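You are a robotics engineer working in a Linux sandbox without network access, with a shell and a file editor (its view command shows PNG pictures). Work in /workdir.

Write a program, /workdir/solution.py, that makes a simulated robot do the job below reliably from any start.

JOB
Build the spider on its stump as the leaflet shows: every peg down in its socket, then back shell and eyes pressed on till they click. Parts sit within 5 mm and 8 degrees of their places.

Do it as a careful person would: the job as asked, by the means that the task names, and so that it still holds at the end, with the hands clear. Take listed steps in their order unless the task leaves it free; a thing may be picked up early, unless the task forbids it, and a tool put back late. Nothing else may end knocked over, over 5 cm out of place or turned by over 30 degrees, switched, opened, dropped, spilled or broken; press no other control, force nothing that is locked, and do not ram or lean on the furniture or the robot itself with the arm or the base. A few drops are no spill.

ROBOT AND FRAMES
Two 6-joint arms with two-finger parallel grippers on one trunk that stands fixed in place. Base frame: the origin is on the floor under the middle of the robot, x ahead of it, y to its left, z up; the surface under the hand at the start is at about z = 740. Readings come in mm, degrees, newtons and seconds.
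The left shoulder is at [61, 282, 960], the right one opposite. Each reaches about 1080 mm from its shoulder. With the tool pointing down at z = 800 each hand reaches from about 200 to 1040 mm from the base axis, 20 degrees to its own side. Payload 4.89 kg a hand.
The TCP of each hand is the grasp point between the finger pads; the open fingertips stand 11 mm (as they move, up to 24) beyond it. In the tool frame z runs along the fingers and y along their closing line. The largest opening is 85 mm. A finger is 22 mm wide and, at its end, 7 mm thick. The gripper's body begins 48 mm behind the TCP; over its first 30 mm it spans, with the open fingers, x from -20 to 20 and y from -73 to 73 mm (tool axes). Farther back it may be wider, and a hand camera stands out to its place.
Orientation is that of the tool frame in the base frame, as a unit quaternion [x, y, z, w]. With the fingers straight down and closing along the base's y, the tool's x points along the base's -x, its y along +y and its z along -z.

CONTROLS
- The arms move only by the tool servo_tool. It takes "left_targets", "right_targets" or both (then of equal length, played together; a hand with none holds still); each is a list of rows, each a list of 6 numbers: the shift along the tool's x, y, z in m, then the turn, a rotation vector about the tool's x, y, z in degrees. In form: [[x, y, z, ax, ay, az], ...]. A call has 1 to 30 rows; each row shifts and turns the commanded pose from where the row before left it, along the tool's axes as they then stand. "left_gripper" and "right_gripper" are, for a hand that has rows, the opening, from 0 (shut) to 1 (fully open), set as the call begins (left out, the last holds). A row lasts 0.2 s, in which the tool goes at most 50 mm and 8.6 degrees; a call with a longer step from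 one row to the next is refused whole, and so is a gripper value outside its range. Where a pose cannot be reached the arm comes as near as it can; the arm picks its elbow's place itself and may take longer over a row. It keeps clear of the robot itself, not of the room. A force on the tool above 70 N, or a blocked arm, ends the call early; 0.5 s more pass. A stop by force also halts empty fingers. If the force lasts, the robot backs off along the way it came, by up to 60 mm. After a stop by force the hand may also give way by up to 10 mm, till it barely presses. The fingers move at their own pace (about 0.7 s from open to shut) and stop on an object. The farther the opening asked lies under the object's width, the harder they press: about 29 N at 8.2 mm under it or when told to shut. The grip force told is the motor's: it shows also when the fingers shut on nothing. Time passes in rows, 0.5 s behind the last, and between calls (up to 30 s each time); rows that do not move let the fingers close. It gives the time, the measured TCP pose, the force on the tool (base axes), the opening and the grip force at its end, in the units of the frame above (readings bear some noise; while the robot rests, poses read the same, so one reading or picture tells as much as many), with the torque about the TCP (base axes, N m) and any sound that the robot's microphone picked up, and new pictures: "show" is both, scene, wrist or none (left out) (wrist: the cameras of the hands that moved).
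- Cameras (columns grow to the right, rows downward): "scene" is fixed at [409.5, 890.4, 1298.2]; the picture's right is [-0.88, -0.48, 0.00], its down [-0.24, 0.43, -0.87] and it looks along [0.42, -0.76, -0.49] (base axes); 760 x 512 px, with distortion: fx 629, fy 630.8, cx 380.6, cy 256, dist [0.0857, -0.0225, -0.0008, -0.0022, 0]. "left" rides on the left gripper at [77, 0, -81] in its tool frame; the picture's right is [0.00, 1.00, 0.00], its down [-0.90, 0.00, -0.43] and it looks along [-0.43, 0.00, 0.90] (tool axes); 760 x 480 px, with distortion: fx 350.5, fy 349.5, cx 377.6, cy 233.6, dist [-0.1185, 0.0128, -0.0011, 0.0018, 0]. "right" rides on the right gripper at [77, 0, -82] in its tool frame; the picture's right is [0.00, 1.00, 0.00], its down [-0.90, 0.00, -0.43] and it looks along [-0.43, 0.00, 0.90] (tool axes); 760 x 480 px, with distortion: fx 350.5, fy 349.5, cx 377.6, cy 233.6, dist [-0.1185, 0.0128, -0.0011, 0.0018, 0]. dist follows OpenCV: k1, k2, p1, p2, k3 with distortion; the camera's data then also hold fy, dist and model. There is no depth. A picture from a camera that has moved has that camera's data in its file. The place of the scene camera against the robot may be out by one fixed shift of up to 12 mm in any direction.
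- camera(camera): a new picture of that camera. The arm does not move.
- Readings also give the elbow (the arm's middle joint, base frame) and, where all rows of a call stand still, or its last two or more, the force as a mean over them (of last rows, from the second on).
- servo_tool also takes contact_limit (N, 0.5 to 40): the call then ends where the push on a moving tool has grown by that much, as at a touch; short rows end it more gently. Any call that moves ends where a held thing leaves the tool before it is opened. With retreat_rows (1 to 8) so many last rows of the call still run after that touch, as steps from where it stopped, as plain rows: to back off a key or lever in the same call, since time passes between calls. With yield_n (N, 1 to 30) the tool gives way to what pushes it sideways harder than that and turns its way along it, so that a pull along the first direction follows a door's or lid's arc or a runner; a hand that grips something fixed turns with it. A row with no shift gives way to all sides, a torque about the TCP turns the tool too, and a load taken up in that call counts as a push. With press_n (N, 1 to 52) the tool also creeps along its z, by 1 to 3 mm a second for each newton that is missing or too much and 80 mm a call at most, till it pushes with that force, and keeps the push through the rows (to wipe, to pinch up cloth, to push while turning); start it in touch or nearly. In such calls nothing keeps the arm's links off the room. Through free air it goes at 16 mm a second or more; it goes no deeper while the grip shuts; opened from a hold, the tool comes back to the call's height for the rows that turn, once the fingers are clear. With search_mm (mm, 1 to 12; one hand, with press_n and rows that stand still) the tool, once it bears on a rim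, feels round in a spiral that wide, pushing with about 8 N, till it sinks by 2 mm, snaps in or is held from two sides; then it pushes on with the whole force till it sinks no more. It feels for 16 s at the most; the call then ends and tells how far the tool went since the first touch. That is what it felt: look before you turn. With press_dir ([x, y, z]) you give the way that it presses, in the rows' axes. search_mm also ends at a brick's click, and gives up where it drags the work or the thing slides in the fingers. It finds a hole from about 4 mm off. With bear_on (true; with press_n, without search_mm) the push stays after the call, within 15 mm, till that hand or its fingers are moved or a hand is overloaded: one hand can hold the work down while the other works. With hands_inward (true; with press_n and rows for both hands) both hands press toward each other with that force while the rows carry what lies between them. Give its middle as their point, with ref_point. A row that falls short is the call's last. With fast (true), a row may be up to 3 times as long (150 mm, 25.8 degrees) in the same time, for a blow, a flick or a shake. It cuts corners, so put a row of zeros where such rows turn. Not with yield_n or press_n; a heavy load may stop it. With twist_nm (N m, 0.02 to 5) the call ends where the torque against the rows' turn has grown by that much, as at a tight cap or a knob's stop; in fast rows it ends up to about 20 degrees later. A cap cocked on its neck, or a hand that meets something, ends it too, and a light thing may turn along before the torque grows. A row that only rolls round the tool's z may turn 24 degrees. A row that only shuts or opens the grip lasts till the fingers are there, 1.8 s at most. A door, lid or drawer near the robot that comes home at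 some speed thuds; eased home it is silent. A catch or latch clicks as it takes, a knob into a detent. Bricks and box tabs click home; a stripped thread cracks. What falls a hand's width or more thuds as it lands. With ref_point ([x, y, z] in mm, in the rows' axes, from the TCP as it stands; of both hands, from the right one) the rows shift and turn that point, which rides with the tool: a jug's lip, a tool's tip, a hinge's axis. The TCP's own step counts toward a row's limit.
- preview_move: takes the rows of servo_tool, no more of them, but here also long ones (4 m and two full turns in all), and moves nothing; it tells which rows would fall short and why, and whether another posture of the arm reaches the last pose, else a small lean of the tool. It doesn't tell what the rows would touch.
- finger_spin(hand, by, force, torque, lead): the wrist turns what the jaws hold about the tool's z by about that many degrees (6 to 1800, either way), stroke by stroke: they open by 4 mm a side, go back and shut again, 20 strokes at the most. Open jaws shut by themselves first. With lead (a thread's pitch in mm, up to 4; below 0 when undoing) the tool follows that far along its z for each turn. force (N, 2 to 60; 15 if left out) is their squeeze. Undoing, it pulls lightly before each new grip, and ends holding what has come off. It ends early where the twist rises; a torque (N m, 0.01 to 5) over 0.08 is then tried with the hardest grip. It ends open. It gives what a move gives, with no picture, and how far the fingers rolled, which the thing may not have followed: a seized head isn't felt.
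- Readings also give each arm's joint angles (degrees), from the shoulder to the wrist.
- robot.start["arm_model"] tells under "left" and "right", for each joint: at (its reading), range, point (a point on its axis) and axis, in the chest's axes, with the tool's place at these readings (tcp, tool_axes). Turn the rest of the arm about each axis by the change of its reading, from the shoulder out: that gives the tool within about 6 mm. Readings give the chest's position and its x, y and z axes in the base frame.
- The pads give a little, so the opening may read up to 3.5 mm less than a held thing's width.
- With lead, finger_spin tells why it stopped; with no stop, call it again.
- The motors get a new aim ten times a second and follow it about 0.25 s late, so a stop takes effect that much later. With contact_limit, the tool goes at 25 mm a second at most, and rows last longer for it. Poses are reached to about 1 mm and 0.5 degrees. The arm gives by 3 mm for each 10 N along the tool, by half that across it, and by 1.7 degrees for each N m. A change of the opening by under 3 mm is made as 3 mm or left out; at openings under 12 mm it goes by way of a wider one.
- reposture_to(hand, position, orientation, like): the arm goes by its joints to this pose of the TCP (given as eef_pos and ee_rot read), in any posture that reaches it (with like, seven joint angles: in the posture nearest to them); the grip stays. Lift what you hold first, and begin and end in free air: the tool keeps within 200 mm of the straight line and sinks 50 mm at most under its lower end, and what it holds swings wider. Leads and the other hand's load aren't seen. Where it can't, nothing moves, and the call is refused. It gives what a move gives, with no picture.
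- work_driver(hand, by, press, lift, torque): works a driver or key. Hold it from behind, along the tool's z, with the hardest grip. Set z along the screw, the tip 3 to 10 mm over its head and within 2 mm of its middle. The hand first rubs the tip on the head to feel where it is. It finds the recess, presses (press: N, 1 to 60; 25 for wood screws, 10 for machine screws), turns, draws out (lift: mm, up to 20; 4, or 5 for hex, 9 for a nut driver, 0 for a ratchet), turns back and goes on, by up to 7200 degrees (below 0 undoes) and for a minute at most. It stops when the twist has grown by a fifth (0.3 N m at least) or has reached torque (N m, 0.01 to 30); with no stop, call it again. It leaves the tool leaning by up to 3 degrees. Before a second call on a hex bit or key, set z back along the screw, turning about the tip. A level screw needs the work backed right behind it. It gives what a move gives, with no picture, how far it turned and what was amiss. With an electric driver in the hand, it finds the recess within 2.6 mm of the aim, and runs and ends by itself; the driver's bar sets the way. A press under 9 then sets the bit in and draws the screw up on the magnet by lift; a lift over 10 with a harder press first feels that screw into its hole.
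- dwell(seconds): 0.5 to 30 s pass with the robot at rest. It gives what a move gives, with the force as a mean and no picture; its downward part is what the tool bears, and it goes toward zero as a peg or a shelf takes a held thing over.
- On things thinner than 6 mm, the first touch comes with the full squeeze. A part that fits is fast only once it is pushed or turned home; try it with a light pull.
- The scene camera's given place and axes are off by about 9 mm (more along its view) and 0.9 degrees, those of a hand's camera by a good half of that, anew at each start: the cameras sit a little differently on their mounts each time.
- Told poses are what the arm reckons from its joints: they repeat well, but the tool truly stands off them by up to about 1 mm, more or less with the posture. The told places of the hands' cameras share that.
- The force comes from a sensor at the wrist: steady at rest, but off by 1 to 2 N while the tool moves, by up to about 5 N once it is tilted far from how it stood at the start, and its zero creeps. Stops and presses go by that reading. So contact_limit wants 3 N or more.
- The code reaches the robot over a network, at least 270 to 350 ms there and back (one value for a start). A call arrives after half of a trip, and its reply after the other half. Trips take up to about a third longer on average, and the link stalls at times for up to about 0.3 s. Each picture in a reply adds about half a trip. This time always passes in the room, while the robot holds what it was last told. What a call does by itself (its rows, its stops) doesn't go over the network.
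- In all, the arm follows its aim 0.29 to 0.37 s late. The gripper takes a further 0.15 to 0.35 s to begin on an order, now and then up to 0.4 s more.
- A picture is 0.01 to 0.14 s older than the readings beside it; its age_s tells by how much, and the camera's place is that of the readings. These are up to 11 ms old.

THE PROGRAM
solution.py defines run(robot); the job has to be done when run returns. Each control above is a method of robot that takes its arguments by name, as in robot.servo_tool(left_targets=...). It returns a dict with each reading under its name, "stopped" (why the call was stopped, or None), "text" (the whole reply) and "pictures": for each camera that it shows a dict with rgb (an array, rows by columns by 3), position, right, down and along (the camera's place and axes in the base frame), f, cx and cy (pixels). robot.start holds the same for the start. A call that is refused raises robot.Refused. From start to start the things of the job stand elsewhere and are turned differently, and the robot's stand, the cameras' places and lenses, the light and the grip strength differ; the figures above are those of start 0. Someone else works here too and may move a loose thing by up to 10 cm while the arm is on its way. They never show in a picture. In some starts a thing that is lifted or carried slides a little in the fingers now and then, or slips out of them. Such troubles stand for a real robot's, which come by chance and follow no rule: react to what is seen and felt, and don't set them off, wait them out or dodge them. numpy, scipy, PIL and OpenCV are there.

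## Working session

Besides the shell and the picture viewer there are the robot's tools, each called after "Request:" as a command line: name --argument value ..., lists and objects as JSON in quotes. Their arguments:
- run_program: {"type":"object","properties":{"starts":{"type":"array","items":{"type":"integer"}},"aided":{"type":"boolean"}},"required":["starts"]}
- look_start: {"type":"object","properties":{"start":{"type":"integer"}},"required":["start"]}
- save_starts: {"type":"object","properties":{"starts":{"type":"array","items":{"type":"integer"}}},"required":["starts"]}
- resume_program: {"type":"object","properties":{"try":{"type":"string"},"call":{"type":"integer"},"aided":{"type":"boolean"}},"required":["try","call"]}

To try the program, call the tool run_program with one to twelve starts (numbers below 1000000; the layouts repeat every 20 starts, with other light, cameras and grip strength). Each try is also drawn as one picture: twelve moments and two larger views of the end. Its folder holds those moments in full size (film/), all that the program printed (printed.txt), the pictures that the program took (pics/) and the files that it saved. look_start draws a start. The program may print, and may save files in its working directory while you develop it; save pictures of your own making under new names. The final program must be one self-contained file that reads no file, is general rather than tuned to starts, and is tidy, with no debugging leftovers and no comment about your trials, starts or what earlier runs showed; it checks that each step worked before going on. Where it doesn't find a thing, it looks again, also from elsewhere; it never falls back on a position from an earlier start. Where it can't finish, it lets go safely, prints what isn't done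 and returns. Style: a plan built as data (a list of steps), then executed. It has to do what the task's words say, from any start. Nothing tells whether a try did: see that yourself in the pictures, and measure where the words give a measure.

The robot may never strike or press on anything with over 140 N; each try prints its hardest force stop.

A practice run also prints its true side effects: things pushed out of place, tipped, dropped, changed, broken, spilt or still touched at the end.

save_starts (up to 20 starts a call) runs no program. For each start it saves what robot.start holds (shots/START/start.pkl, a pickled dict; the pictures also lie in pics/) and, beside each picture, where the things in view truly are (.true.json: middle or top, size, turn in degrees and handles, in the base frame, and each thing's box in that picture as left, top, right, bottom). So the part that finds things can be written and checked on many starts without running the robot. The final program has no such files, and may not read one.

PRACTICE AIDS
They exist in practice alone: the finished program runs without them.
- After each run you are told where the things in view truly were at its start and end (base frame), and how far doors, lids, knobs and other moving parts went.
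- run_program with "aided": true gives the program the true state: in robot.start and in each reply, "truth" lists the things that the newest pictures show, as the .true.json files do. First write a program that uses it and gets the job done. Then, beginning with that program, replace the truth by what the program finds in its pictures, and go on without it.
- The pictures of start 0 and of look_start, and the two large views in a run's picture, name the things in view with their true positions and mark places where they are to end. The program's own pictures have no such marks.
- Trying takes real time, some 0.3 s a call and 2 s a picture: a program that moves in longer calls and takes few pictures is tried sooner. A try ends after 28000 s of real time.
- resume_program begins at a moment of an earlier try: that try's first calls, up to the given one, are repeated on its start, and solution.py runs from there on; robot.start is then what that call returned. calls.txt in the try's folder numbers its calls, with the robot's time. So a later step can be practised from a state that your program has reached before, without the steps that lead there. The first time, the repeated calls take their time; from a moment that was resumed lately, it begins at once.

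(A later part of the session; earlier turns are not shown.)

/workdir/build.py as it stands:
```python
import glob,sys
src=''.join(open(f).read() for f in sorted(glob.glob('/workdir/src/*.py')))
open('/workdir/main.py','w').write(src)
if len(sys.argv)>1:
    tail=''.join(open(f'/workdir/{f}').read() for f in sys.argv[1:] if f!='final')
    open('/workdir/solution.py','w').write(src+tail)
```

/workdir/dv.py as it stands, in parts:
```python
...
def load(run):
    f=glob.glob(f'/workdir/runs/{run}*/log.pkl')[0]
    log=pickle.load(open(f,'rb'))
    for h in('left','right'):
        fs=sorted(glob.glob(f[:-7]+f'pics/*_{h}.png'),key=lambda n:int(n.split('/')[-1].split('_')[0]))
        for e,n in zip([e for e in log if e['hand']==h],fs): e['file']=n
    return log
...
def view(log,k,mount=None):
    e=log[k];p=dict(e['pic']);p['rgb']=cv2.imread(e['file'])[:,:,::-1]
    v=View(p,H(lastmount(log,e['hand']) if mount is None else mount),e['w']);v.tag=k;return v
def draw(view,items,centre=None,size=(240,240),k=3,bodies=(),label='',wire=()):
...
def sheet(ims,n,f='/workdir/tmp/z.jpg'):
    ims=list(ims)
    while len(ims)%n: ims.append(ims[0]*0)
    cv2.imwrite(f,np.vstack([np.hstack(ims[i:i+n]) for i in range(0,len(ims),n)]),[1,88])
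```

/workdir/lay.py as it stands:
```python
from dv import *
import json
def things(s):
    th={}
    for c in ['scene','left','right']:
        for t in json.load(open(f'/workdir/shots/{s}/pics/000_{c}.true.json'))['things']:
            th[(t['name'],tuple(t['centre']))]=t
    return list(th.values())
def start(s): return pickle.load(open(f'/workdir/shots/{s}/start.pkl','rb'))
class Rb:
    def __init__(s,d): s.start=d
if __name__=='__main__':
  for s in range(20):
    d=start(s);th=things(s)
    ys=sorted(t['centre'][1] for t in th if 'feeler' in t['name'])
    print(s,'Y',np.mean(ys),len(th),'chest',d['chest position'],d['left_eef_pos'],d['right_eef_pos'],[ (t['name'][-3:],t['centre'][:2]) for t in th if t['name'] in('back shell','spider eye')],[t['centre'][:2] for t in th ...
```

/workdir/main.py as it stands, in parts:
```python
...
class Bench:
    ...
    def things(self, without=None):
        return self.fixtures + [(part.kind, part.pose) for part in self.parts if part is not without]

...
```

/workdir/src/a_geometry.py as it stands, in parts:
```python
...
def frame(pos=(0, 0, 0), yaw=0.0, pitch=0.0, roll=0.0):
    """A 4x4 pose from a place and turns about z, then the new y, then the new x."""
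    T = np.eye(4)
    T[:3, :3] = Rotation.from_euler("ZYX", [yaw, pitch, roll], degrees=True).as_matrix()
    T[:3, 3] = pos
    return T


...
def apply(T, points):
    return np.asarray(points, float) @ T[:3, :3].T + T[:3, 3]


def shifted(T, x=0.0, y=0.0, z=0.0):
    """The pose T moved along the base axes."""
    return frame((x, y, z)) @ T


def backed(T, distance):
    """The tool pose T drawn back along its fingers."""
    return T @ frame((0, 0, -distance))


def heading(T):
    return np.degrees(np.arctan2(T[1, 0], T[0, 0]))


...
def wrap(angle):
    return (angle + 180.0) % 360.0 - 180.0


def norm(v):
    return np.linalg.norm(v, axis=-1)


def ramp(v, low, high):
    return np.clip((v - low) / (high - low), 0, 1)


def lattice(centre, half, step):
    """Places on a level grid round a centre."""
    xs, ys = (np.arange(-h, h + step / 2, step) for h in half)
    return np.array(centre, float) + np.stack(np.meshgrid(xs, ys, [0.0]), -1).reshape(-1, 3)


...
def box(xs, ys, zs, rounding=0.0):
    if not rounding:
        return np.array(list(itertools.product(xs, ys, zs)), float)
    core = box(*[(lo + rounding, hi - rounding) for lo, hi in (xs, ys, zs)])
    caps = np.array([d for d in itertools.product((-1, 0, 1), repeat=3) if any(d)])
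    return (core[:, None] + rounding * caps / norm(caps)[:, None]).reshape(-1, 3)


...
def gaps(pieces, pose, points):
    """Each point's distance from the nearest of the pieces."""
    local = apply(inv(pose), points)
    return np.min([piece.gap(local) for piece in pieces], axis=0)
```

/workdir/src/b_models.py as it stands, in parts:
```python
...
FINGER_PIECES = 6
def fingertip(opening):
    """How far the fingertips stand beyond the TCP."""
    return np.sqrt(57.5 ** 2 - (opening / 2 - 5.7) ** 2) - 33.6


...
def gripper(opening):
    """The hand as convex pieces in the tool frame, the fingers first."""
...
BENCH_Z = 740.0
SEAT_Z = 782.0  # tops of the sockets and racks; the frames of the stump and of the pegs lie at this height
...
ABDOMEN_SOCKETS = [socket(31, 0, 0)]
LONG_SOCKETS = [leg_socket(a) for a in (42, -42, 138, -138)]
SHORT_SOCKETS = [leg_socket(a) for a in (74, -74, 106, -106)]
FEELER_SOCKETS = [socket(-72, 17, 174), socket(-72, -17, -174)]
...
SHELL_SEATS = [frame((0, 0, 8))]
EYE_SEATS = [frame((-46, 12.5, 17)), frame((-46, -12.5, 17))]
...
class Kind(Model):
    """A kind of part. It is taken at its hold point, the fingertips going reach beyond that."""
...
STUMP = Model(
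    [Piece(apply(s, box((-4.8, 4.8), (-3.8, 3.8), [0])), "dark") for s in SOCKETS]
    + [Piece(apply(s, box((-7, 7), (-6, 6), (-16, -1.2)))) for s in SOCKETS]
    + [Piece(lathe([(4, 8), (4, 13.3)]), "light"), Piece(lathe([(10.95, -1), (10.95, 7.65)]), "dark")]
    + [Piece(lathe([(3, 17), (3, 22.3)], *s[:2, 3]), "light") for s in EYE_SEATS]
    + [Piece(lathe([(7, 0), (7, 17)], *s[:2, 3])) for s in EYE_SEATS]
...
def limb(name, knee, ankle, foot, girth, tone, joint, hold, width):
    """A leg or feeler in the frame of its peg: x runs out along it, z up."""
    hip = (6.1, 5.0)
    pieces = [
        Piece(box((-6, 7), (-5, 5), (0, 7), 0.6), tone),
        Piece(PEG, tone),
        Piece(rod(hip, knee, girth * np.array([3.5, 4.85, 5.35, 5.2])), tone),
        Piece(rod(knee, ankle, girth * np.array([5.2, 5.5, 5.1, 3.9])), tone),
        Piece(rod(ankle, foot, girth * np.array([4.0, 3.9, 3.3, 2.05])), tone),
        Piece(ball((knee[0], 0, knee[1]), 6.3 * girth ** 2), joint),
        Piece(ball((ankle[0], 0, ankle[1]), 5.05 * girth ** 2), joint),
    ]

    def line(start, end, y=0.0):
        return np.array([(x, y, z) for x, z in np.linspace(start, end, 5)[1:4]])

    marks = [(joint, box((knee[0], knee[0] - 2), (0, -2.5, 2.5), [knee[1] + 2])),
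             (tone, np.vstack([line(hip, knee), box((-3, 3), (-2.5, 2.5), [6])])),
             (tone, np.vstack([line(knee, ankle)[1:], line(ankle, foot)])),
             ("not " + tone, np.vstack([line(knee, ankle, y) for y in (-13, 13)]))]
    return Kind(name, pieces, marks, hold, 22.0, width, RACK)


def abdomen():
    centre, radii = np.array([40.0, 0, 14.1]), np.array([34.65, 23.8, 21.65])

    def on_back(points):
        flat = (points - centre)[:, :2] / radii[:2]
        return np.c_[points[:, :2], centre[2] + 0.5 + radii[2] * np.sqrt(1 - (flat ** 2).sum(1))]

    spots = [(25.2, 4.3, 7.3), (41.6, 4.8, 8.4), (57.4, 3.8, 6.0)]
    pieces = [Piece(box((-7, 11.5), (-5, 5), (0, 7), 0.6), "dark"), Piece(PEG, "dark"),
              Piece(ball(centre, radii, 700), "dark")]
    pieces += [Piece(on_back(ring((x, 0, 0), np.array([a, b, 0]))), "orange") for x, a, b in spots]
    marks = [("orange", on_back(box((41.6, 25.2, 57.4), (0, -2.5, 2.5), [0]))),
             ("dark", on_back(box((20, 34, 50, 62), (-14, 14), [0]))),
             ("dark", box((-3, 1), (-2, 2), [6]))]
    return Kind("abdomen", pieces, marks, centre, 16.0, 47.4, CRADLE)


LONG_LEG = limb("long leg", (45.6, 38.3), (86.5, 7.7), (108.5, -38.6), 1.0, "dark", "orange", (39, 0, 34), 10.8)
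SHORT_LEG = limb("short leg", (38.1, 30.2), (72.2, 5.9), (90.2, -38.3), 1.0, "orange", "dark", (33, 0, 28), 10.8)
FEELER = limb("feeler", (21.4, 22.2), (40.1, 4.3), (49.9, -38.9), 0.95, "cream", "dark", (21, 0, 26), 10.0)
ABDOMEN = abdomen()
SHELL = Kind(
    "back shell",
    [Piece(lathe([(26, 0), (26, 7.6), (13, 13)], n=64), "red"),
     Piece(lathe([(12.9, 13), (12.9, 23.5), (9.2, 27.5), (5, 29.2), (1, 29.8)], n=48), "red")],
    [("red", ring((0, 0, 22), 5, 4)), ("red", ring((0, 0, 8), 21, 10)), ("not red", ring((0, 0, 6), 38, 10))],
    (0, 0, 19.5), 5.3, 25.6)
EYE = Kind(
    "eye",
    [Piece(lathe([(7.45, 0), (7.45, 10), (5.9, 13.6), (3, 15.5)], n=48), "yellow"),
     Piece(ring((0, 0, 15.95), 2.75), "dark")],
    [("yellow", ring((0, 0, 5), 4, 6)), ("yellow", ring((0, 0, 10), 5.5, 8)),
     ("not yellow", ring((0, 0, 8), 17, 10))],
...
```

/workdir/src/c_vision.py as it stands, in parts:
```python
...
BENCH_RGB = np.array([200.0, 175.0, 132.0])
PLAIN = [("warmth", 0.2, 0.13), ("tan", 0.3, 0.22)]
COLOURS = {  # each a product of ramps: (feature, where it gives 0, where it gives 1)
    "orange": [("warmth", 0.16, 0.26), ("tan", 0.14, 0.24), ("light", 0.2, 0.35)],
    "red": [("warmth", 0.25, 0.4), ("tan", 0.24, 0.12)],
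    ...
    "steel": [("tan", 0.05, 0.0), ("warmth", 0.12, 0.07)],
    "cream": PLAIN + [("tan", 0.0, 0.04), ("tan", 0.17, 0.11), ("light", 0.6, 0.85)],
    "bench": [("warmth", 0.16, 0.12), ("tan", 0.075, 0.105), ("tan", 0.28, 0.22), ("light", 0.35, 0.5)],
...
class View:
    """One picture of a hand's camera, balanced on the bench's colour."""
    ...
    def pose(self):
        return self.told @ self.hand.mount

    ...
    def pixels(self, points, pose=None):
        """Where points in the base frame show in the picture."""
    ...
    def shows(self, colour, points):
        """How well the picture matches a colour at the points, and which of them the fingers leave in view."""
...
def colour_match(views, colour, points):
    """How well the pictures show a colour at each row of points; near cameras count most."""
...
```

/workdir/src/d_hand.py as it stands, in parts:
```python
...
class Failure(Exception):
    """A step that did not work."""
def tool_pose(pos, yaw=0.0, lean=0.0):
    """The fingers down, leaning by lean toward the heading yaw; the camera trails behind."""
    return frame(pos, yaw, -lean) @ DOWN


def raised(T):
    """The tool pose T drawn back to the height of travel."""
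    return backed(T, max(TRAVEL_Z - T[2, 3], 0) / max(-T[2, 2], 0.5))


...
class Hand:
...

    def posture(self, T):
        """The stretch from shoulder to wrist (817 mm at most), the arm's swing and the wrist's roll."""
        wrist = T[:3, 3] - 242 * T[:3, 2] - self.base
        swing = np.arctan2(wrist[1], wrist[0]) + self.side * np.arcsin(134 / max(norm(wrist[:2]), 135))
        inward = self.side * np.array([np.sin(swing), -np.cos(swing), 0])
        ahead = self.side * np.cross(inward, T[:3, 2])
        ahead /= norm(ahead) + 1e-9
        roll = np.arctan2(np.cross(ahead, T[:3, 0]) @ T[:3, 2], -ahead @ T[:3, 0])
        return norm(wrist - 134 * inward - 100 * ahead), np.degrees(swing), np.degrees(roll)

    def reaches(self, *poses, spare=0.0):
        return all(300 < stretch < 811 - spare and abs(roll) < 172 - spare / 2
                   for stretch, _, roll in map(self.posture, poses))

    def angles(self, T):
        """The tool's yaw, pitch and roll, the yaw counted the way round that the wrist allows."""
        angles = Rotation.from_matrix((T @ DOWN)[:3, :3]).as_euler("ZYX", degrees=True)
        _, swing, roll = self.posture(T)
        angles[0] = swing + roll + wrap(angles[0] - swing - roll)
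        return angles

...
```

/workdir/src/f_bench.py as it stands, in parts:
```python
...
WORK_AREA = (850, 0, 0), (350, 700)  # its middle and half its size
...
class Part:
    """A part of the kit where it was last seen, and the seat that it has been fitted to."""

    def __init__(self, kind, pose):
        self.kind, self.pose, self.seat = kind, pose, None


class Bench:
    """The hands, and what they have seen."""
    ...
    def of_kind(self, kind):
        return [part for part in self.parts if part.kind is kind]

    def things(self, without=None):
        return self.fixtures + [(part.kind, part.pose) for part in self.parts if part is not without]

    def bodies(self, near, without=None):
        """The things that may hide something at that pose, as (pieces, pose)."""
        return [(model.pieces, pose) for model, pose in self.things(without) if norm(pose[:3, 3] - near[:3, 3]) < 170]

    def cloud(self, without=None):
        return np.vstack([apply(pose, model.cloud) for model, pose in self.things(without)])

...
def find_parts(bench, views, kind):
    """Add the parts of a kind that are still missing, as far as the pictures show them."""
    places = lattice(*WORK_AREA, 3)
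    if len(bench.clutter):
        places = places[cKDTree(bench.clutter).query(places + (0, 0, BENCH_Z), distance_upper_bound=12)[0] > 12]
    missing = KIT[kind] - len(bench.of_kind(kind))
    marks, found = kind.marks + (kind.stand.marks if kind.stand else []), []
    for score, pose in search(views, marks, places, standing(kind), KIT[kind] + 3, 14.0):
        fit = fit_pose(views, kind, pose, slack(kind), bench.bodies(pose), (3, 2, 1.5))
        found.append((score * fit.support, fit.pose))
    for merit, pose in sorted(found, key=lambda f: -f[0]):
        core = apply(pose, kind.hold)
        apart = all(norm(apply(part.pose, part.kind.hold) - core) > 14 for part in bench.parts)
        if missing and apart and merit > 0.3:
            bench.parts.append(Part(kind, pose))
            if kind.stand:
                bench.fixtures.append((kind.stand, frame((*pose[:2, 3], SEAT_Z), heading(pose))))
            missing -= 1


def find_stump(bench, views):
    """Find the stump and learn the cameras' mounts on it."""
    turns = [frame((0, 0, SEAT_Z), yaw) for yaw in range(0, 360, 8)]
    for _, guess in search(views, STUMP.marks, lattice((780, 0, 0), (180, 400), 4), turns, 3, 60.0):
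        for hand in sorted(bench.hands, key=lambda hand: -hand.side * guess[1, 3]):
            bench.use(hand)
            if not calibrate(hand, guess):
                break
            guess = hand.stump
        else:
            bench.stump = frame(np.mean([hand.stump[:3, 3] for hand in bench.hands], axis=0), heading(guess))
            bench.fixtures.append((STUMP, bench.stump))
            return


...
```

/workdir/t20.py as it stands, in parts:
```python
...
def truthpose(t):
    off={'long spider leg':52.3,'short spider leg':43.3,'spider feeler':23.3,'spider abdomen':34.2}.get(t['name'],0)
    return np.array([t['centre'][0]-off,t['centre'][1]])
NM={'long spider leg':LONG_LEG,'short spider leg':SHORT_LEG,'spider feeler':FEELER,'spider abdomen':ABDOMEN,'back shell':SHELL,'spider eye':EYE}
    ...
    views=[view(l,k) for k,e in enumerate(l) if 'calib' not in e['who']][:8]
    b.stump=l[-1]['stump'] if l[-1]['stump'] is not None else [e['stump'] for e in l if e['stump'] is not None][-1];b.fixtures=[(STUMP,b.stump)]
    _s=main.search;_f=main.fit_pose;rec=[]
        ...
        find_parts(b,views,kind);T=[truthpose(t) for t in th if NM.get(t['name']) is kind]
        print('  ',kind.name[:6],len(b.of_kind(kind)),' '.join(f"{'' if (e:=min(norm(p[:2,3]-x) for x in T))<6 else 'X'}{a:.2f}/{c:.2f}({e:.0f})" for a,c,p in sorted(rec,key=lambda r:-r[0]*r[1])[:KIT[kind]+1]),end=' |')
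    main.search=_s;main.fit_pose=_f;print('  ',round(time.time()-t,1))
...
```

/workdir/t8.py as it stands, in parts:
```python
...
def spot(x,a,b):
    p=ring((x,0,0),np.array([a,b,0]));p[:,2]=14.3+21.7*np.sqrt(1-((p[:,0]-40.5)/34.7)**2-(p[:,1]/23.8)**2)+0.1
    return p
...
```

View /workdir/tmp/z.jpg

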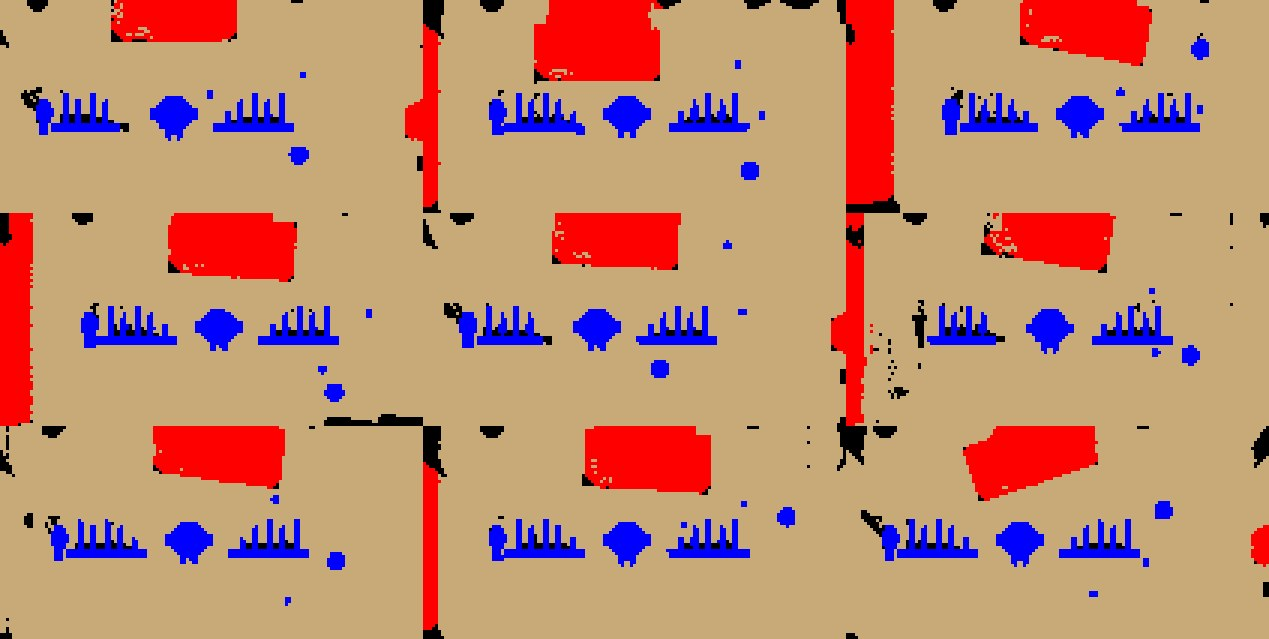

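```bash
cd /workdir && cat > t21.py <<'E'
from t20 import *
ims=[]
for s in (0,1,4,5,6,8):
    l=load(f'010_start{s}');th=things(s);views=[view(l,k) for k in range(6)]
    for t in th:
        K=NM.get(t['name'])
        if K is FEELER or (K is ABDOMEN and s==5):
            P=frame((*truthpose(t),782),0,1.5)
            print(s,K.name,[(c,round(float(colour_match(views,c,apply(P,p)[None])[0]),2)) for c,p in K.marks+K.stand.marks],end=' ')
            v=min(views,key=lambda v:norm(v.pose[:3,3]-P[:3,3])+500*(1-v.shows('dark',apply(P,K.marks[1][1]))[1].mean()))
            pts=np.vstack([apply(P,p) for c,p in K.marks[1:3]]);px=np.rint(v.pixels(pts)).astype(int);r,g,b=v.rgb[px[:,1],px[:,0]].T
            if s in(0,5,8):print('\n  w',((r-g)/(r+g+12)),'\n  t',(g-b)/(g+b+12),'\n  l',(r+g+b)/BENCH_RGB.sum(),end='')
            print()
            ims.append(draw(v,[],apply(P,K.hold),(100,100),3,label=str(s)))
sheet(ims,5)
E
python3 t21.py
```

```text
0 feeler [('dark', 0.96), ('cream', 0.99), ('cream', 0.14), ('not cream', 0.42), ('steel', 0.56)] 
  w [0.03 0.03 0.03 0.03 0.03 0.03 0.03 0.03 0.04 0.05 0.05 0.07] 
  t [0.08 0.08 0.07 0.07 0.08 0.07 0.08 0.03 0.08 0.1  0.11 0.16] 
  l [1.03 1.14 1.11 1.17 1.19 1.19 1.22 0.29 0.65 0.6  0.58 0.37]
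0 feeler [('dark', 0.94), ('cream', 0.97), ('cream', 0.25), ('not cream', 0.57), ('steel', 0.72)] 
  w [0.03 0.03 0.03 0.03 0.02 0.03 0.02 0.06 0.06 0.07 0.08 0.08] 
  t [0.08 0.09 0.08 0.07 0.07 0.07 0.07 0.1  0.11 0.15 0.16 0.17] 
  l [1.03 1.06 0.91 1.27 1.3  1.2  1.25 0.45 0.81 0.52 0.46 0.45]
1 feeler [('dark', 0.84), ('cream', 1.0), ('cream', 0.17), ('not cream', 0.45), ('steel', 0.58)] 
1 feeler [('dark', 0.93), ('cream', 1.0), ('cream', 0.33), ('not cream', 0.55), ('steel', 0.56)] 
4 feeler [('dark', 0.8), ('cream', 1.0), ('cream', 0.24), ('not cream', 0.48), ('steel', 0.89)] 
4 feeler [('dark', 0.85), ('cream', 0.99), ('cream', 0.45), ('not cream', 0.46), ('steel', 0.64)] 
5 feeler [('dark', 0.77), ('cream', 0.88), ('cream', 0.25), ('not cream', 0.44), ('steel', 0.6)] 
  w [ 0.04  0.02  0.01  0.    0.   -0.   -0.    0.04  0.05  0.06  0.06  0.07] 
  t [0.08 0.08 0.07 0.05 0.04 0.03 0.02 0.01 0.03 0.11 0.13 0.16] 
  l [1.05 1.15 1.17 1.12 1.14 1.23 1.24 0.28 0.26 0.55 0.63 0.54]
5 feeler [('dark', 0.62), ('cream', 1.0), ('cream', 0.37), ('not cream', 0.57), ('steel', 0.55)] 
  w [0.03 0.02 0.02 0.02 0.01 0.03 0.01 0.01 0.01 0.01 0.04 0.03] 
  t [ 0.08  0.07  0.06  0.07  0.05  0.07  0.05 -0.01  0.   -0.01  0.08  0.07] 
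  l [1.27 1.32 1.09 1.31 1.28 1.22 1.23 0.49 0.45 0.45 0.45 1.19]
5 abdomen [('orange', 0.01), ('dark', 0.69), ('dark', 0.47), ('steel', 0.98)] 
  w [0.08 0.06 0.07 0.04 0.07 0.07 0.09 0.09 0.04 0.04 0.03 0.04] 
  t [ 0.02  0.01  0.01  0.    0.01  0.01  0.1   0.07  0.    0.   -0.   -0.  ] 
  l [0.25 0.41 0.32 0.56 0.35 0.45 0.38 0.43 0.48 0.47 0.46 0.45]
6 feeler [('dark', 0.93), ('cream', 0.95), ('cream', 0.27), ('not cream', 0.51), ('steel', 0.58)] 
6 feeler [('dark', 0.89), ('cream', 0.93), ('cream', 0.28), ('not cream', 0.54), ('steel', 0.64)] 
8 feeler [('dark', 0.97), ('cream', 1.0), ('cream', 0.09), ('not cream', 0.53), ('steel', 0.61)] 
  w [0.04 0.04 0.03 0.02 0.02 0.02 0.02 0.04 0.05 0.07 0.09 0.09] 
  t [0.09 0.09 0.08 0.06 0.06 0.07 0.07 0.05 0.1  0.14 0.17 0.17] 
  l [0.91 1.   1.04 0.98 1.08 1.22 1.29 0.3  0.41 0.52 0.46 0.52]
8 feeler [('dark', 0.82), ('cream', 1.0), ('cream', 0.28), ('not cream', 0.57), ('steel', 0.59)] 
  w [0.04 0.03 0.03 0.02 0.02 0.02 0.02 0.   0.01 0.02 0.03 0.04] 
  t [ 0.08  0.08  0.07  0.06  0.04  0.07  0.06  0.    0.   -0.02  0.08  0.08] 
  l [1.02 1.11 0.99 1.27 1.1  1.22 1.22 0.46 0.41 0.34 0.64 1.08]
```

View /workdir/tmp/z.jpg

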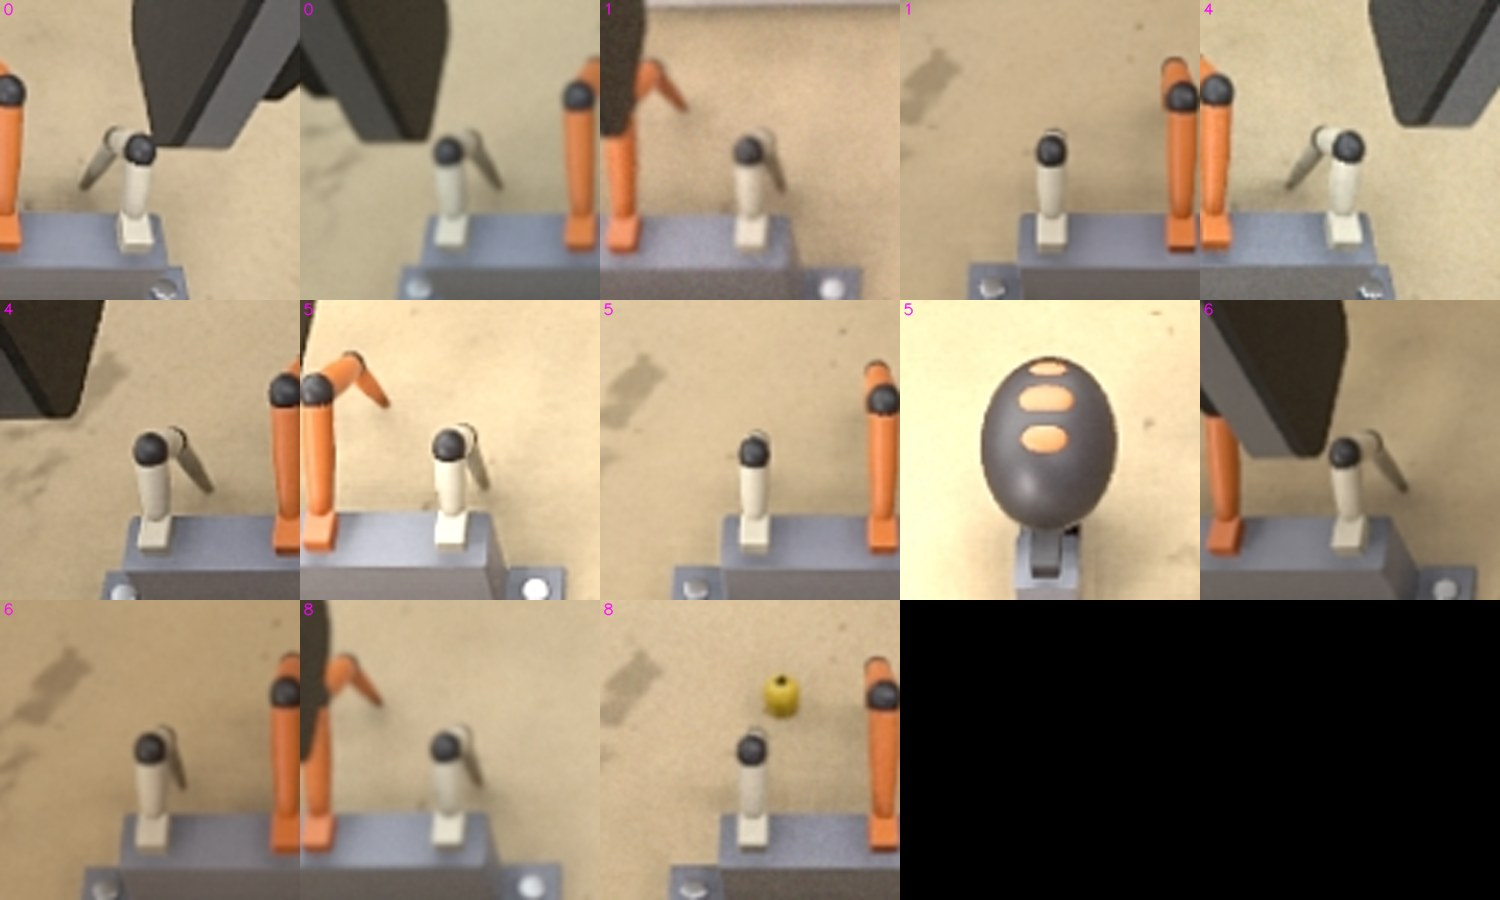

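```bash
cd /workdir && cat > t22.py <<'E'
from t20 import *
rows=[]
for s in range(20):
    d=start(s)
    for h in('left','right'):
        v=View(d['pictures'][h],H(),85);raw=v.lens['rgb'].astype(np.float32)
        k=np.median(raw[::4,::4].reshape(-1,3)/np.maximum(v.rgb[::4,::4].reshape(-1,3),1),0)*BENCH_RGB
        rows.append((k[0],s,h,k))
for r in sorted(rows)[:5]+sorted(rows)[-10:]: print(r[1:])
l=load('010_start5')
for k in(2,3,6,7,8):
    v=view(l,k);raw=v.lens['rgb'].astype(np.float32);print(k,np.median(raw[::4,::4].reshape(-1,3)/np.maximum(v.rgb[::4,::4].reshape(-1,3),1),0)*BENCH_RGB,(raw[...,0]>=254).mean())
v=view(l,3);P=frame((790,456,782))
for nm,p in(('spots',apply(P,ABDOMEN.marks[0][1])),('hip',apply(frame((779.7,341,782)),SHORT_LEG.marks[1][1])),('knee',apply(frame((779.7,386,782)),LONG_LEG.marks[0][1]))):
    px=np.rint(v.pixels(p)).astype(int);r,g,b=v.rgb[px[:,1],px[:,0]].T;print(nm,v.lens['rgb'][px[:,1],px[:,0]].tolist(),'\n  w',((r-g)/(r+g+12)),'\n  t',(g-b)/(g+b+12),'\n  l',(r+g+b)/BENCH_RGB.sum())
E
python3 t22.py
```

```text
(6, 'right', array([151.13, 124.34,  86.61]))
(16, 'right', array([160.33, 135.31,  99.74]))
(6, 'left', array([161.32, 138.82, 101.8 ]))
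(2, 'left', array([161.71, 139.33, 100.07]))
(10, 'left', array([162.93, 144.37,  96.73]))
(7, 'right', array([204.26, 170.49, 118.47]))
(1, 'left', array([204.43, 169.15, 128.15]))
(19, 'left', array([205.07, 182.91, 135.03]))
(17, 'left', array([207.98, 180.9 , 142.56]))
(8, 'right', array([217.25, 186.58, 143.11]))
(4, 'left', array([222.95, 201.41, 155.93]))
(12, 'right', array([223.25, 213.24, 175.18]))
(17, 'right', array([223.4 , 185.01, 142.89]))
(5, 'left', array([231.72, 199.95, 153.45]))
(19, 'right', array([233.96, 204.53, 147.68]))
2 [241.77 209.48 158.49] 0.25089089912280704
3 [254.47 235.11 178.04] 0.4312472587719298
6 [219.62 188.66 142.13] 0.07149122807017544
7 [213.38 183.23 137.16] 0.022231359649122807
8 [231.65 198.71 149.08] 0.14176809210526317
spots [[255, 219, 157], [255, 218, 154], [255, 222, 160], [254, 194, 119], [255, 189, 115], [252, 197, 124], [255, 222, 163], [255, 214, 155], [255, 226, 167]] 
  w [0.1  0.11 0.09 0.16 0.17 0.14 0.1  0.12 0.1 ] 
  t [0.16 0.17 0.16 0.22 0.23 0.21 0.15 0.15 0.14] 
  l [0.95 0.94 0.96 0.85 0.84 0.87 0.93 0.9  0.93]
hip [[255, 174, 106], [255, 170, 98], [255, 181, 111], [255, 179, 107], [255, 177, 110], [255, 179, 108], [255, 177, 106]] 
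  w [0.22 0.22 0.19 0.21 0.22 0.19 0.2 ] 
  t [0.24 0.26 0.23 0.24 0.23 0.23 0.24] 
  l [0.79 0.79 0.82 0.79 0.79 0.82 0.82]
knee [[253, 180, 100], [255, 157, 71], [255, 200, 127], [255, 174, 92], [254, 144, 60], [255, 193, 118]] 
  w [0.19 0.26 0.14 0.21 0.28 0.16] 
  t [0.27 0.35 0.22 0.29 0.38 0.24] 
  l [0.81 0.73 0.87 0.78 0.69 0.84]
```

```bash
cd /workdir && python3 - <<'E'
p='src/b_models.py';s=open(p).read()
a=s.index("    marks = [(joint, box((knee");b=s.index("    return Kind(name, pieces, marks, hold, 22.0")
s=s[:a]+'''    marks = [(joint, box((knee[0], knee[0] - 2), (0, -2.5, 2.5), [knee[1] + 2])),
             (tone, line(hip, knee)), (tone, box((-3, 3), (-2.5, 2.5), [6])),
             ("not " + tone, np.vstack([line(hip, knee, y) for y in (-12, 12)]))]
    if tone != "cream":  # in shade, cream is too like the bench
        marks.append((tone, np.vstack([line(knee, ankle)[1:], line(ankle, foot)])))
'''+s[b:]
a=s.index('''    marks = [("orange", on_back''');b=s.index('''    return Kind("abdomen"''')
s=s[:a]+'''    marks = [("spot", on_back(box((41.6, 25.2, 57.4), (0, -2.5, 2.5), [0]))),
             ("dark", on_back(box((20, 34, 50, 62), (-14, 14), [0]))),
             ("dark", box((-3, 1), (-2, 2), [6])), ("not dark", box((25, 55), (-33, 33), [14]))]
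'''+s[b:]
open(p,'w').write(s)
p='src/c_vision.py';s=open(p).read()
s=s.replace('''"orange": [("warmth", 0.16, 0.26), ("tan", 0.14, 0.24), ("light", 0.2, 0.35)],''','''"orange": [("warmth", 0.12, 0.21), ("tan", 0.14, 0.22), ("light", 0.2, 0.35)],
    "spot": [("warmth", 0.07, 0.12), ("tan", 0.1, 0.15), ("light", 0.3, 0.45)],''')
s=s.replace('''"cream": PLAIN + [("tan", 0.0, 0.04), ("tan", 0.17, 0.11), ("light", 0.6, 0.85)],''','''"cream": PLAIN + [("tan", -0.01, 0.02), ("tan", 0.125, 0.095), ("light", 0.7, 0.9)],''')
open(p,'w').write(s)
E
python3 build.py; sed -i 's/for a,c,p in sorted(rec,key=lambda r:-r\[0\]\*r\[1\])\[:KIT\[kind\]+1\]/for a,c,p in sorted(rec,key=lambda r:-r[0]*r[1])[max(KIT[kind]-2,0):KIT[kind]+1]/' t20.py; (python3 t20.py 010 0 1 2 3 4 > tmp/a.txt &  python3 t20.py 010 5 6 8 9 > tmp/b.txt; wait; cat tmp/a.txt tmp/b.txt)
```

```text
start 0
   abdome 1 0.94/0.74(2) X0.69/0.23(67) |   long l 4 0.92/0.72(1) 0.88/0.68(1) X0.63/0.21(49) |   short  4 0.96/0.64(1) 0.89/0.61(1) X0.43/0.12(15) |   feeler 2 0.90/0.61(1) 0.95/0.37(2) X0.64/0.38(299) |   back s 1 0.97/0.53(0) X0.79/0.09(9) |   eye 2 0.96/0.81(1) 0.98/0.74(1) |   33.9
start 1
   abdome 1 0.87/0.71(1) X0.63/0.25(65) |   long l 4 0.87/0.70(1) 0.82/0.70(1) X0.57/0.25(70) |   short  4 0.93/0.61(1) 0.93/0.59(1) X0.51/0.20(42) |   feeler 2 0.91/0.60(1) 0.93/0.45(4) X0.64/0.30(171) |   back s 1 0.97/0.65(0) X0.81/0.10(9) |   eye 2 0.97/0.86(1) 0.99/0.83(2) |   42.3
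start 2
   abdome 1 0.93/0.75(1) X0.71/0.25(67) |   long l 4 0.85/0.80(1) 0.86/0.73(1) X0.64/0.25(63) |   short  4 0.98/0.74(1) 0.98/0.72(0) X0.56/0.25(43) |   feeler 2 0.91/0.75(1) 0.93/0.71(1) X0.74/0.41(180) |   back s 1 0.96/0.83(2) 0.81/0.62(2) |   eye 2 0.98/0.88(1) 0.91/0.86(1) X0.29/0.22(801) |   29.1
start 3
   abdome 1 0.93/0.72(1) X0.69/0.20(67) |   long l 4 0.94/0.78(1) 0.93/0.72(1) X0.54/0.21(7) |   short  4 0.94/0.70(0) 0.94/0.59(0) X0.50/0.17(13) |   feeler 2 0.93/0.70(1) 0.92/0.51(3) X0.74/0.36(189) |   back s 1 0.97/0.73(1) X0.73/0.10(14) |   eye 2 0.99/0.89(2) 0.97/0.76(0) X0.24/0.03(232) |   26.8
start 4
   abdome 1 0.92/0.74(2) X0.66/0.23(66) |   long l 4 0.90/0.82(0) 0.88/0.83(0) X0.61/0.22(53) |   short  4 0.92/0.74(0) 0.81/0.67(2) X0.45/0.15(10) |   feeler 2 0.92/0.74(1) 0.94/0.71(1) X0.64/0.33(235) |   back s 1 0.96/0.57(1) X0.73/0.13(14) |   eye 2 0.98/0.92(1) 0.98/0.91(1) X0.57/0.24(13) |   24.1
start 5
   abdome 1 0.76/0.72(3) X0.68/0.17(16) |   long l 4 0.86/0.62(2) X0.75/0.42(6) X0.47/0.20(8) |   short  4 0.86/0.75(2) 0.86/0.60(2) X0.47/0.16(15) |   feeler 2 0.88/0.74(2) 0.90/0.39(2) X0.61/0.36(278) |   back s 1 0.99/0.58(3) X0.72/0.11(15) |   eye 2 0.97/0.85(3) 0.97/0.81(2) X0.34/0.19(543) |   37.5
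start 6
   abdome 1 0.93/0.75(2) X0.70/0.25(65) |   long l 4 0.90/0.64(1) 0.85/0.60(1) X0.68/0.20(68) |   short  4 0.95/0.58(1) 0.88/0.58(2) X0.40/0.10(16) |   feeler 2 0.94/0.61(2) 0.88/0.54(1) X0.68/0.35(221) |   back s 1 0.99/0.56(0) X0.72/0.10(9) |   eye 2 1.00/0.91(1) 0.97/0.66(1) X0.48/0.23(13) |   25.4
start 8
   abdome 1 0.90/0.71(2) X0.63/0.22(16) |   long l 4 0.95/0.58(2) 0.90/0.57(2) X0.54/0.26(70) |   short  4 0.89/0.55(2) 0.94/0.51(3) X0.47/0.21(44) |   feeler 2 0.94/0.73(2) 0.90/0.47(5) X0.62/0.36(176) |   back s 1 0.95/0.69(2) 0.79/0.71(3) |   eye 2 0.93/0.75(1) 0.96/0.70(1) X0.42/0.11(12) |   25.9
start 9
   abdome 1 0.92/0.76(2) X0.76/0.23(66) |   long l 4 0.93/0.77(1) 0.90/0.77(1) X0.59/0.17(53) |   short  4 0.89/0.66(2) 0.88/0.64(1) X0.42/0.13(15) |   feeler 2 0.96/0.60(0) 0.93/0.59(1) X0.67/0.33(222) |   back s 1 0.94/0.56(2) 0.75/0.50(2) |   eye 2 0.97/0.69(1) 0.96/0.68(1) |   29.0
```

```bash
cd /workdir && python3 - <<'E'
p='src/f_bench.py';s=open(p).read()
s=s.replace("found.append((score * fit.support, fit.pose))","found.append((score ** 2 * fit.support, fit.pose))").replace("merit > 0.3:","merit > 0.27:")
s=s.replace('''    """A part of the kit where it was last seen, and the seat that it has been fitted to."""

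    def __init__(self, kind, pose):
        self.kind, self.pose, self.seat = kind, pose, None
''','''    """A thing where it was last seen, and the seat that it has been fitted to."""

    def __init__(self, kind, pose):
        self.kind, self.pose, self.seat = kind, pose, None

    @property
    def body(self):
        return self.kind.pieces, self.pose

    @property
    def core(self):
        return apply(self.pose, self.kind.hold)
''')
s=s.replace('''        return self.fixtures + [(part.kind, part.pose) for part in self.parts if part is not without]
''','''        return [thing for thing in self.fixtures + self.parts if thing is not without]
''')
s=s.replace('''        return [(model.pieces, pose) for model, pose in self.things(without) if norm(pose[:3, 3] - near[:3, 3]) < 170]
''','''        return [thing.body for thing in self.things(without) if norm(thing.pose[:3, 3] - near[:3, 3]) < 150]
''')
s=s.replace('''apply(pose, model.cloud) for model, pose in self.things(without)''','''apply(thing.pose, thing.kind.cloud) for thing in self.things(without)''')
s=s.replace('''        core = apply(pose, kind.hold)
        apart = all(norm(apply(part.pose, part.kind.hold) - core) > 14 for part in bench.parts)
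''','''        apart = all(norm(part.core - apply(pose, kind.hold)) > 14 for part in bench.parts)
''')
s=s.replace('''bench.fixtures.append((kind.stand, frame((*pose[:2, 3], SEAT_Z), heading(pose))))''','''bench.fixtures.append(Part(kind.stand, frame((*pose[:2, 3], SEAT_Z), heading(pose))))''')
s=s.replace('''            bench.stump = frame(np.mean([hand.stump[:3, 3] for hand in bench.hands], axis=0), heading(guess))
            bench.fixtures.append((STUMP, bench.stump))''','''            middle = np.mean([hand.stump[:3, 3] for hand in bench.hands], axis=0)
            bench.stump = Part(STUMP, frame(middle, heading(guess)))
            bench.fixtures.append(bench.stump)''')
open(p,'w').write(s)
p='t20.py';s=open(p).read()
s=s.replace("b.fixtures=[(STUMP,b.stump)]","b.stump=Part(STUMP,b.stump);b.fixtures=[b.stump]");open(p,'w').write(s)
p='src/d_hand.py';s=open(p).read()
a=s.index('    def posture(');b=s.index('    def reaches(')
s=s[:a]+'''    def arm(self, T):
        """The middles of the three wrist joints, the arm's swing and the wrist's roll."""
        wrist = T[:3, 3] - 242 * T[:3, 2]
        x, y, _ = wrist - self.base
        swing = np.arctan2(y, x) + self.side * np.arcsin(134 / max(np.hypot(x, y), 135))
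        inward = self.side * np.array([np.sin(swing), -np.cos(swing), 0])
        ahead = self.side * np.cross(inward, T[:3, 2])
        ahead /= norm(ahead) + 1e-9
        roll = np.arctan2(np.cross(ahead, T[:3, 0]) @ T[:3, 2], -ahead @ T[:3, 0])
        return wrist - np.cumsum([0 * ahead, 100 * ahead, 134 * inward], axis=0), np.degrees(swing), np.degrees(roll)

'''+s[b:]
s=s.replace('''        return all(300 < stretch < 811 - spare and abs(roll) < 172 - spare / 2
                   for stretch, _, roll in map(self.posture, poses))''','''        return all(300 < norm(joints[-1] - self.base) < 811 - spare and abs(roll) < 172 - spare / 2
                   for joints, _, roll in map(self.arm, poses))''')
s=s.replace("_, swing, roll = self.posture(T)","_, swing, roll = self.arm(T)")
open(p,'w').write(s)
E
cat > src/g_choose.py <<'E'


# ---------------------------------------------------------------- choosing a hand and a grip

HOVER = 45.0  # how far back from a grip the hand looks at it
SPINS = range(0, 360, 15)
Choice = namedtuple("Choice", "cost hand part grasp spin goal")


def grasp_on(kind, lean):
    """The tool's pose in the frame of a part that it grips with that lean."""
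    slant = np.sin(np.radians(lean))
    hold = kind.hold + (7 * slant * kind.round, 0, 0)
    return backed(tool_pose(hold, 0, lean), fingertip(kind.width) - kind.reach + 9 * abs(slant))


def crowding(bench, hand, tool, opening, cloud):
    """The cost of coming to a tool pose and leaving it: it grows as room shrinks and is endless without any."""
    way = [tool, backed(tool, HOVER / 2), backed(tool, HOVER), shifted(tool, z=20)]
    if not hand.reaches(*way, shifted(tool, z=HOVER), raised(tool), spare=3):
        return np.inf
    pieces, joints = gripper(opening), hand.arm(tool)[0]
    heights = [apply(tool, piece.points)[:, 2].min() - BENCH_Z for piece in pieces]
    near = cloud[norm(cloud - tool[:3, 3]) < 170]
    gap = min(*(gaps(pieces, T, near).min(initial=50) for T in way), 6 * min(heights), min(heights[FINGER_PIECES:]),
              min(norm(cloud - joint).min() for joint in joints) - 55)
    if gap < 1:
        return np.inf
    doubt = gaps(pieces, tool, bench.clutter[norm(bench.clutter - tool[:3, 3]) < 200]).min(initial=50)
    strain = sum(not hand.reaches(*way, spare=spare) for spare in (10, 25))
    return 8 / gap + 4 * ramp(doubt, 25, -25) + 0.5 * strain


def best_turn(bench, hand, kind, pose, grasp, opening, cloud):
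    """The least crowding of a grip at a pose, and the spin for it if the part is round."""
    return min((crowding(bench, hand, pose @ frame(yaw=spin) @ grasp, opening, cloud) + abs(wrap(spin)) / 500, spin)
               for spin in (SPINS if kind.round else [0]))


def choices(bench, parts, goals, leans, extra=()):
    """For each part and goal, the best way for either hand to move the one to the other."""
    kind, cloud = parts[0].kind, bench.cloud()
    table = [[Choice(np.inf, None, part, None, 0, goal) for goal in goals] for part in parts]
    clouds = [np.vstack([bench.cloud(part), *extra]) for part in parts]
    for hand, lean in itertools.product(bench.hands, leans):
        grasp = grasp_on(kind, lean)
        effort = abs(lean - (0 if kind.round else -8)) / 10
        if all(choice.cost <= effort + 0.5 for row in table for choice in row):
            continue
        takes = [best_turn(bench, hand, kind, part.pose, grasp, kind.width + 14, others)
                 for part, others in zip(parts, clouds)]
        if min(takes)[0] == np.inf:
            continue
        cloud = clouds[0] if len(parts) == 1 else cloud
        puts = [best_turn(bench, hand, kind, goal, grasp, kind.width + 7, cloud) for goal in goals]
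        for (i, (take_cost, spin)), (j, (put_cost, turn)) in itertools.product(enumerate(takes), enumerate(puts)):
            cost = effort + take_cost + put_cost
            if cost < table[i][j].cost:
                table[i][j] = Choice(cost, hand, parts[i], grasp, spin, goals[j] @ frame(yaw=turn))
    return table


def next_fitting(bench, kind, seats):
    """The choice for the first of the seats, such that the other parts of the kind suit the other seats."""
    parts = [part for part in bench.of_kind(kind) if part.seat is None]
    leans = (0, 8, -8, 16, -16) if kind.round else (-8, 0, -16, 8, -24, 16, 24, 32)
    table = choices(bench, parts, [bench.stump.pose @ seat for seat in seats], leans)
    rows, columns = linear_sum_assignment([[min(choice.cost, 1000) for choice in row] for row in table])
    return table[rows[columns.argmin()]][0]


def free_spot(bench, part):
    """A bare place for a loose part, in easy reach and clear of the spider to be."""
    places, stump = bench.bare, bench.stump.pose[:3, 3]
    side = np.sign(part.pose[1, 3] - stump[1])
    taken = np.vstack([bench.cloud(part), bench.clutter])[:, :2]
    free = (cKDTree(taken).query(places[:, :2])[0] > 70) & (norm(places - stump) > 215)
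    free &= cKDTree(places).query_ball_point(places, 45, return_length=True) > 64
    if not free.any():
        raise Failure("there is no free place on the bench")
    return frame(places[free][norm(places[free] - (stump + (-150, 260 * side, 0))).argmin()])


def staging(bench, part):
    """The choice for moving a loose part to a free spot."""
    leans = (0, 8, -8, 16, -16, 24, -24, 32, -32, 38, -38, 44, -44, 50, -50)
    return choices(bench, [part], [free_spot(bench, part)], leans)[0][0]
E
python3 build.py; cat > t23.py <<'E'
from t20 import *
def world(s):
    d=start(s);b=Bench(Rb(d));th=things(s)
    Y=np.mean([t['centre'][1] for t in th if 'feeler' in t['name']])
    b.stump=Part(STUMP,frame((825,Y,782)));b.fixtures=[b.stump]
    for t in th:
        K=NM.get(t['name'])
        if K is None: continue
        P=frame((*truthpose(t),740 if K.round else 782),0,0 if K.round or K is ABDOMEN else 1);b.parts.append(Part(K,P))
        if K.stand:b.fixtures.append(Part(K.stand,frame(P[:3,3])))
    b.bare=lattice(*WORK_AREA,10)+(0,0,740);b.bare=b.bare[b.bare[:,0]>540]
    return b
def lean(c): return round(np.degrees(np.arctan2(c.grasp[0,2],-c.grasp[2,2])))
if __name__=='__main__':
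  for s in map(int,sys.argv[1:]):
    b=world(s);t=time.time();out=[]
    for p in b.parts:
        if p.kind.round and (norm(p.pose[:2,3]-b.stump.pose[:2,3])<200 or p.pose[0,3]>950):
            c=staging(b,p);out.append(f"stage {p.pose[:2,3]}:{c.cost:.1f}"+(f"{c.hand.name[0]}{lean(c)}@{c.spin}->{c.goal[:2,3]}" if c.hand else ''));p.pose=frame(c.goal[:3,3])
    for K,seats in((ABDOMEN,ABDOMEN_SOCKETS),(LONG_LEG,LONG_SOCKETS),(SHORT_LEG,SHORT_SOCKETS),(FEELER,FEELER_SOCKETS),(SHELL,SHELL_SEATS),(EYE,EYE_SEATS)):
        for k in range(len(seats)):
            c=next_fitting(b,K,seats[k:]);out.append(f"{K.name[:2]}:{c.cost:.1f}"+(f"{c.hand.name[0].upper()}{lean(c)}"+(f'@{c.spin}/{heading(c.goal):.0f}' if K.round else '') if c.hand else ''))
            c.part.pose=c.goal;c.part.seat=1
    print(s,b.stump.pose[1,3],*out,round(time.time()-t))
E
(python3 t23.py 0 1 2 3 4 > tmp/a.txt &  python3 t23.py 6 17 11 10 15 > tmp/b.txt; wait; cat tmp/a.txt tmp/b.txt)
```

```text
0 126.0 stage [ 953. -306.]:1.7r8@0->[ 670. -130.] stage [887.   5.]:1.8l8@345->[ 620. -190.] ab:3.0L0 lo:3.1L-8 lo:5.2L16 lo:2.0L-8 lo:2.5R-8 sh:2.5L-8 sh:4.9L8 sh:2.8L-8 sh:2.7R-8 fe:2.1R-8 fe:2.1L-8 ba:2.4R16@0/0 ey:2.5L0@0/60 ey:2.6L0@0/-75 28
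1 26.0 stage [ 987. -342.]:2.2r8@0->[ 670. -230.] ab:3.7L8 lo:4.4L8 lo:4.7R16 lo:2.0L-8 lo:2.0R-8 sh:2.5L-8 sh:2.5R-8 sh:2.8L-8 sh:2.7R-8 fe:2.1R-8 fe:2.1L-8 ba:1.3R0@0/0 ey:2.5R0@0/60 ey:2.6R0@0/-75 28
2 -74.0 stage [1039. -476.]:2.7r24@0->[ 670. -330.] stage [ 898. -208.]:0.9r0@0->[ 670. -430.] ab:4.4L24 lo:4.4R8 lo:3.9R0 lo:2.5L-8 lo:2.5L-8 sh:3.0L-16 sh:2.5R-8 sh:2.8L-8 sh:2.7R-8 fe:2.1R-8 fe:2.1L-8 ba:0.8R0@0/0 ey:2.5R0@0/60 ey:2.6R0@0/-75 21
3 -24.0 ab:3.8L16 lo:4.9L16 lo:4.4R8 lo:2.0R-8 lo:2.0L-8 sh:2.5L-8 sh:2.5R-8 sh:2.8L-8 sh:2.7R-8 fe:2.1R-8 fe:2.1L-8 ba:0.8R0@0/0 ey:2.5R0@0/60 ey:2.6R0@0/-75 17
4 126.0 stage [1097. -310.]:5.8r38@0->[ 670. -180.] ab:3.0L0 lo:3.1L-8 lo:5.2L16 lo:2.0L-8 lo:2.5R-8 sh:2.5L-8 sh:4.9L8 sh:2.8L-8 sh:2.7R-8 fe:2.1R-8 fe:2.1L-8 ba:0.8L0@0/0 ey:3.4R8@0/60 ey:2.6L0@0/-75 25
6 76.0 stage [ 958. -212.]:1.8r8@15->[ 670. -180.] ab:3.2L8 lo:4.0L0 lo:4.4L8 lo:2.5R-8 lo:2.5R-8 sh:2.5L-8 sh:3.0R-16 sh:2.8L-8 sh:2.7R-8 fe:2.1R-8 fe:2.1L-8 ba:1.6R8@0/0 ey:2.5L0@0/60 ey:2.6L0@0/-75 28
17 -24.0 stage [1087. -224.]:4.8r38@15->[ 670. -280.] stage [ 808. -150.]:1.3r0@45->[ 670. -380.] ab:3.8L16 lo:4.9L16 lo:4.4R8 lo:2.0R-8 lo:2.0L-8 sh:2.5L-8 sh:2.5R-8 sh:2.8L-8 sh:2.7R-8 fe:2.1R-8 fe:2.1L-8 ba:0.8R0@0/0 ey:2.5R0@0/60 ey:2.6R0@0/-75 24
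11 76.0 stage [717.   6.]:0.5l0@30->[ 670. -180.] stage [1015. -336.]:2.6r16@0->[ 670. -280.] ab:3.2L8 lo:4.0L0 lo:4.4L8 lo:2.5R-8 lo:2.5R-8 sh:2.5L-8 sh:3.0R-16 sh:2.8L-8 sh:2.7R-8 fe:2.1R-8 fe:2.1L-8 ba:0.8L0@0/0 ey:2.5R0@0/60 ey:2.6R0@0/-75 22
10 26.0 stage [649. -58.]:0.3r0@0->[ 670. -230.] stage [716.  20.]:1.3r0@0->[ 670. -330.] stage [ 903. -113.]:1.7r8@0->[ 590. -290.] ab:3.7L8 lo:4.4L8 lo:4.7R16 lo:2.0L-8 lo:2.0R-8 sh:2.5L-8 sh:2.5R-8 sh:2.8L-8 sh:2.7R-8 fe:2.1R-8 fe:2.1L-8 ba:1.3R0@0/0 ey:2.5R0@0/60 ey:2.6L0@0/-75 33
15 26.0 stage [1010. -257.]:3.1r16@0->[ 670. -230.] ab:3.7L8 lo:4.4L8 lo:4.7R16 lo:2.0L-8 lo:2.0R-8 sh:2.5L-8 sh:2.5R-8 sh:2.8L-8 sh:2.7R-8 fe:2.1R-8 fe:2.1L-8 ba:0.9L0@0/0 ey:2.5R0@0/60 ey:2.6R0@0/-75 27
```

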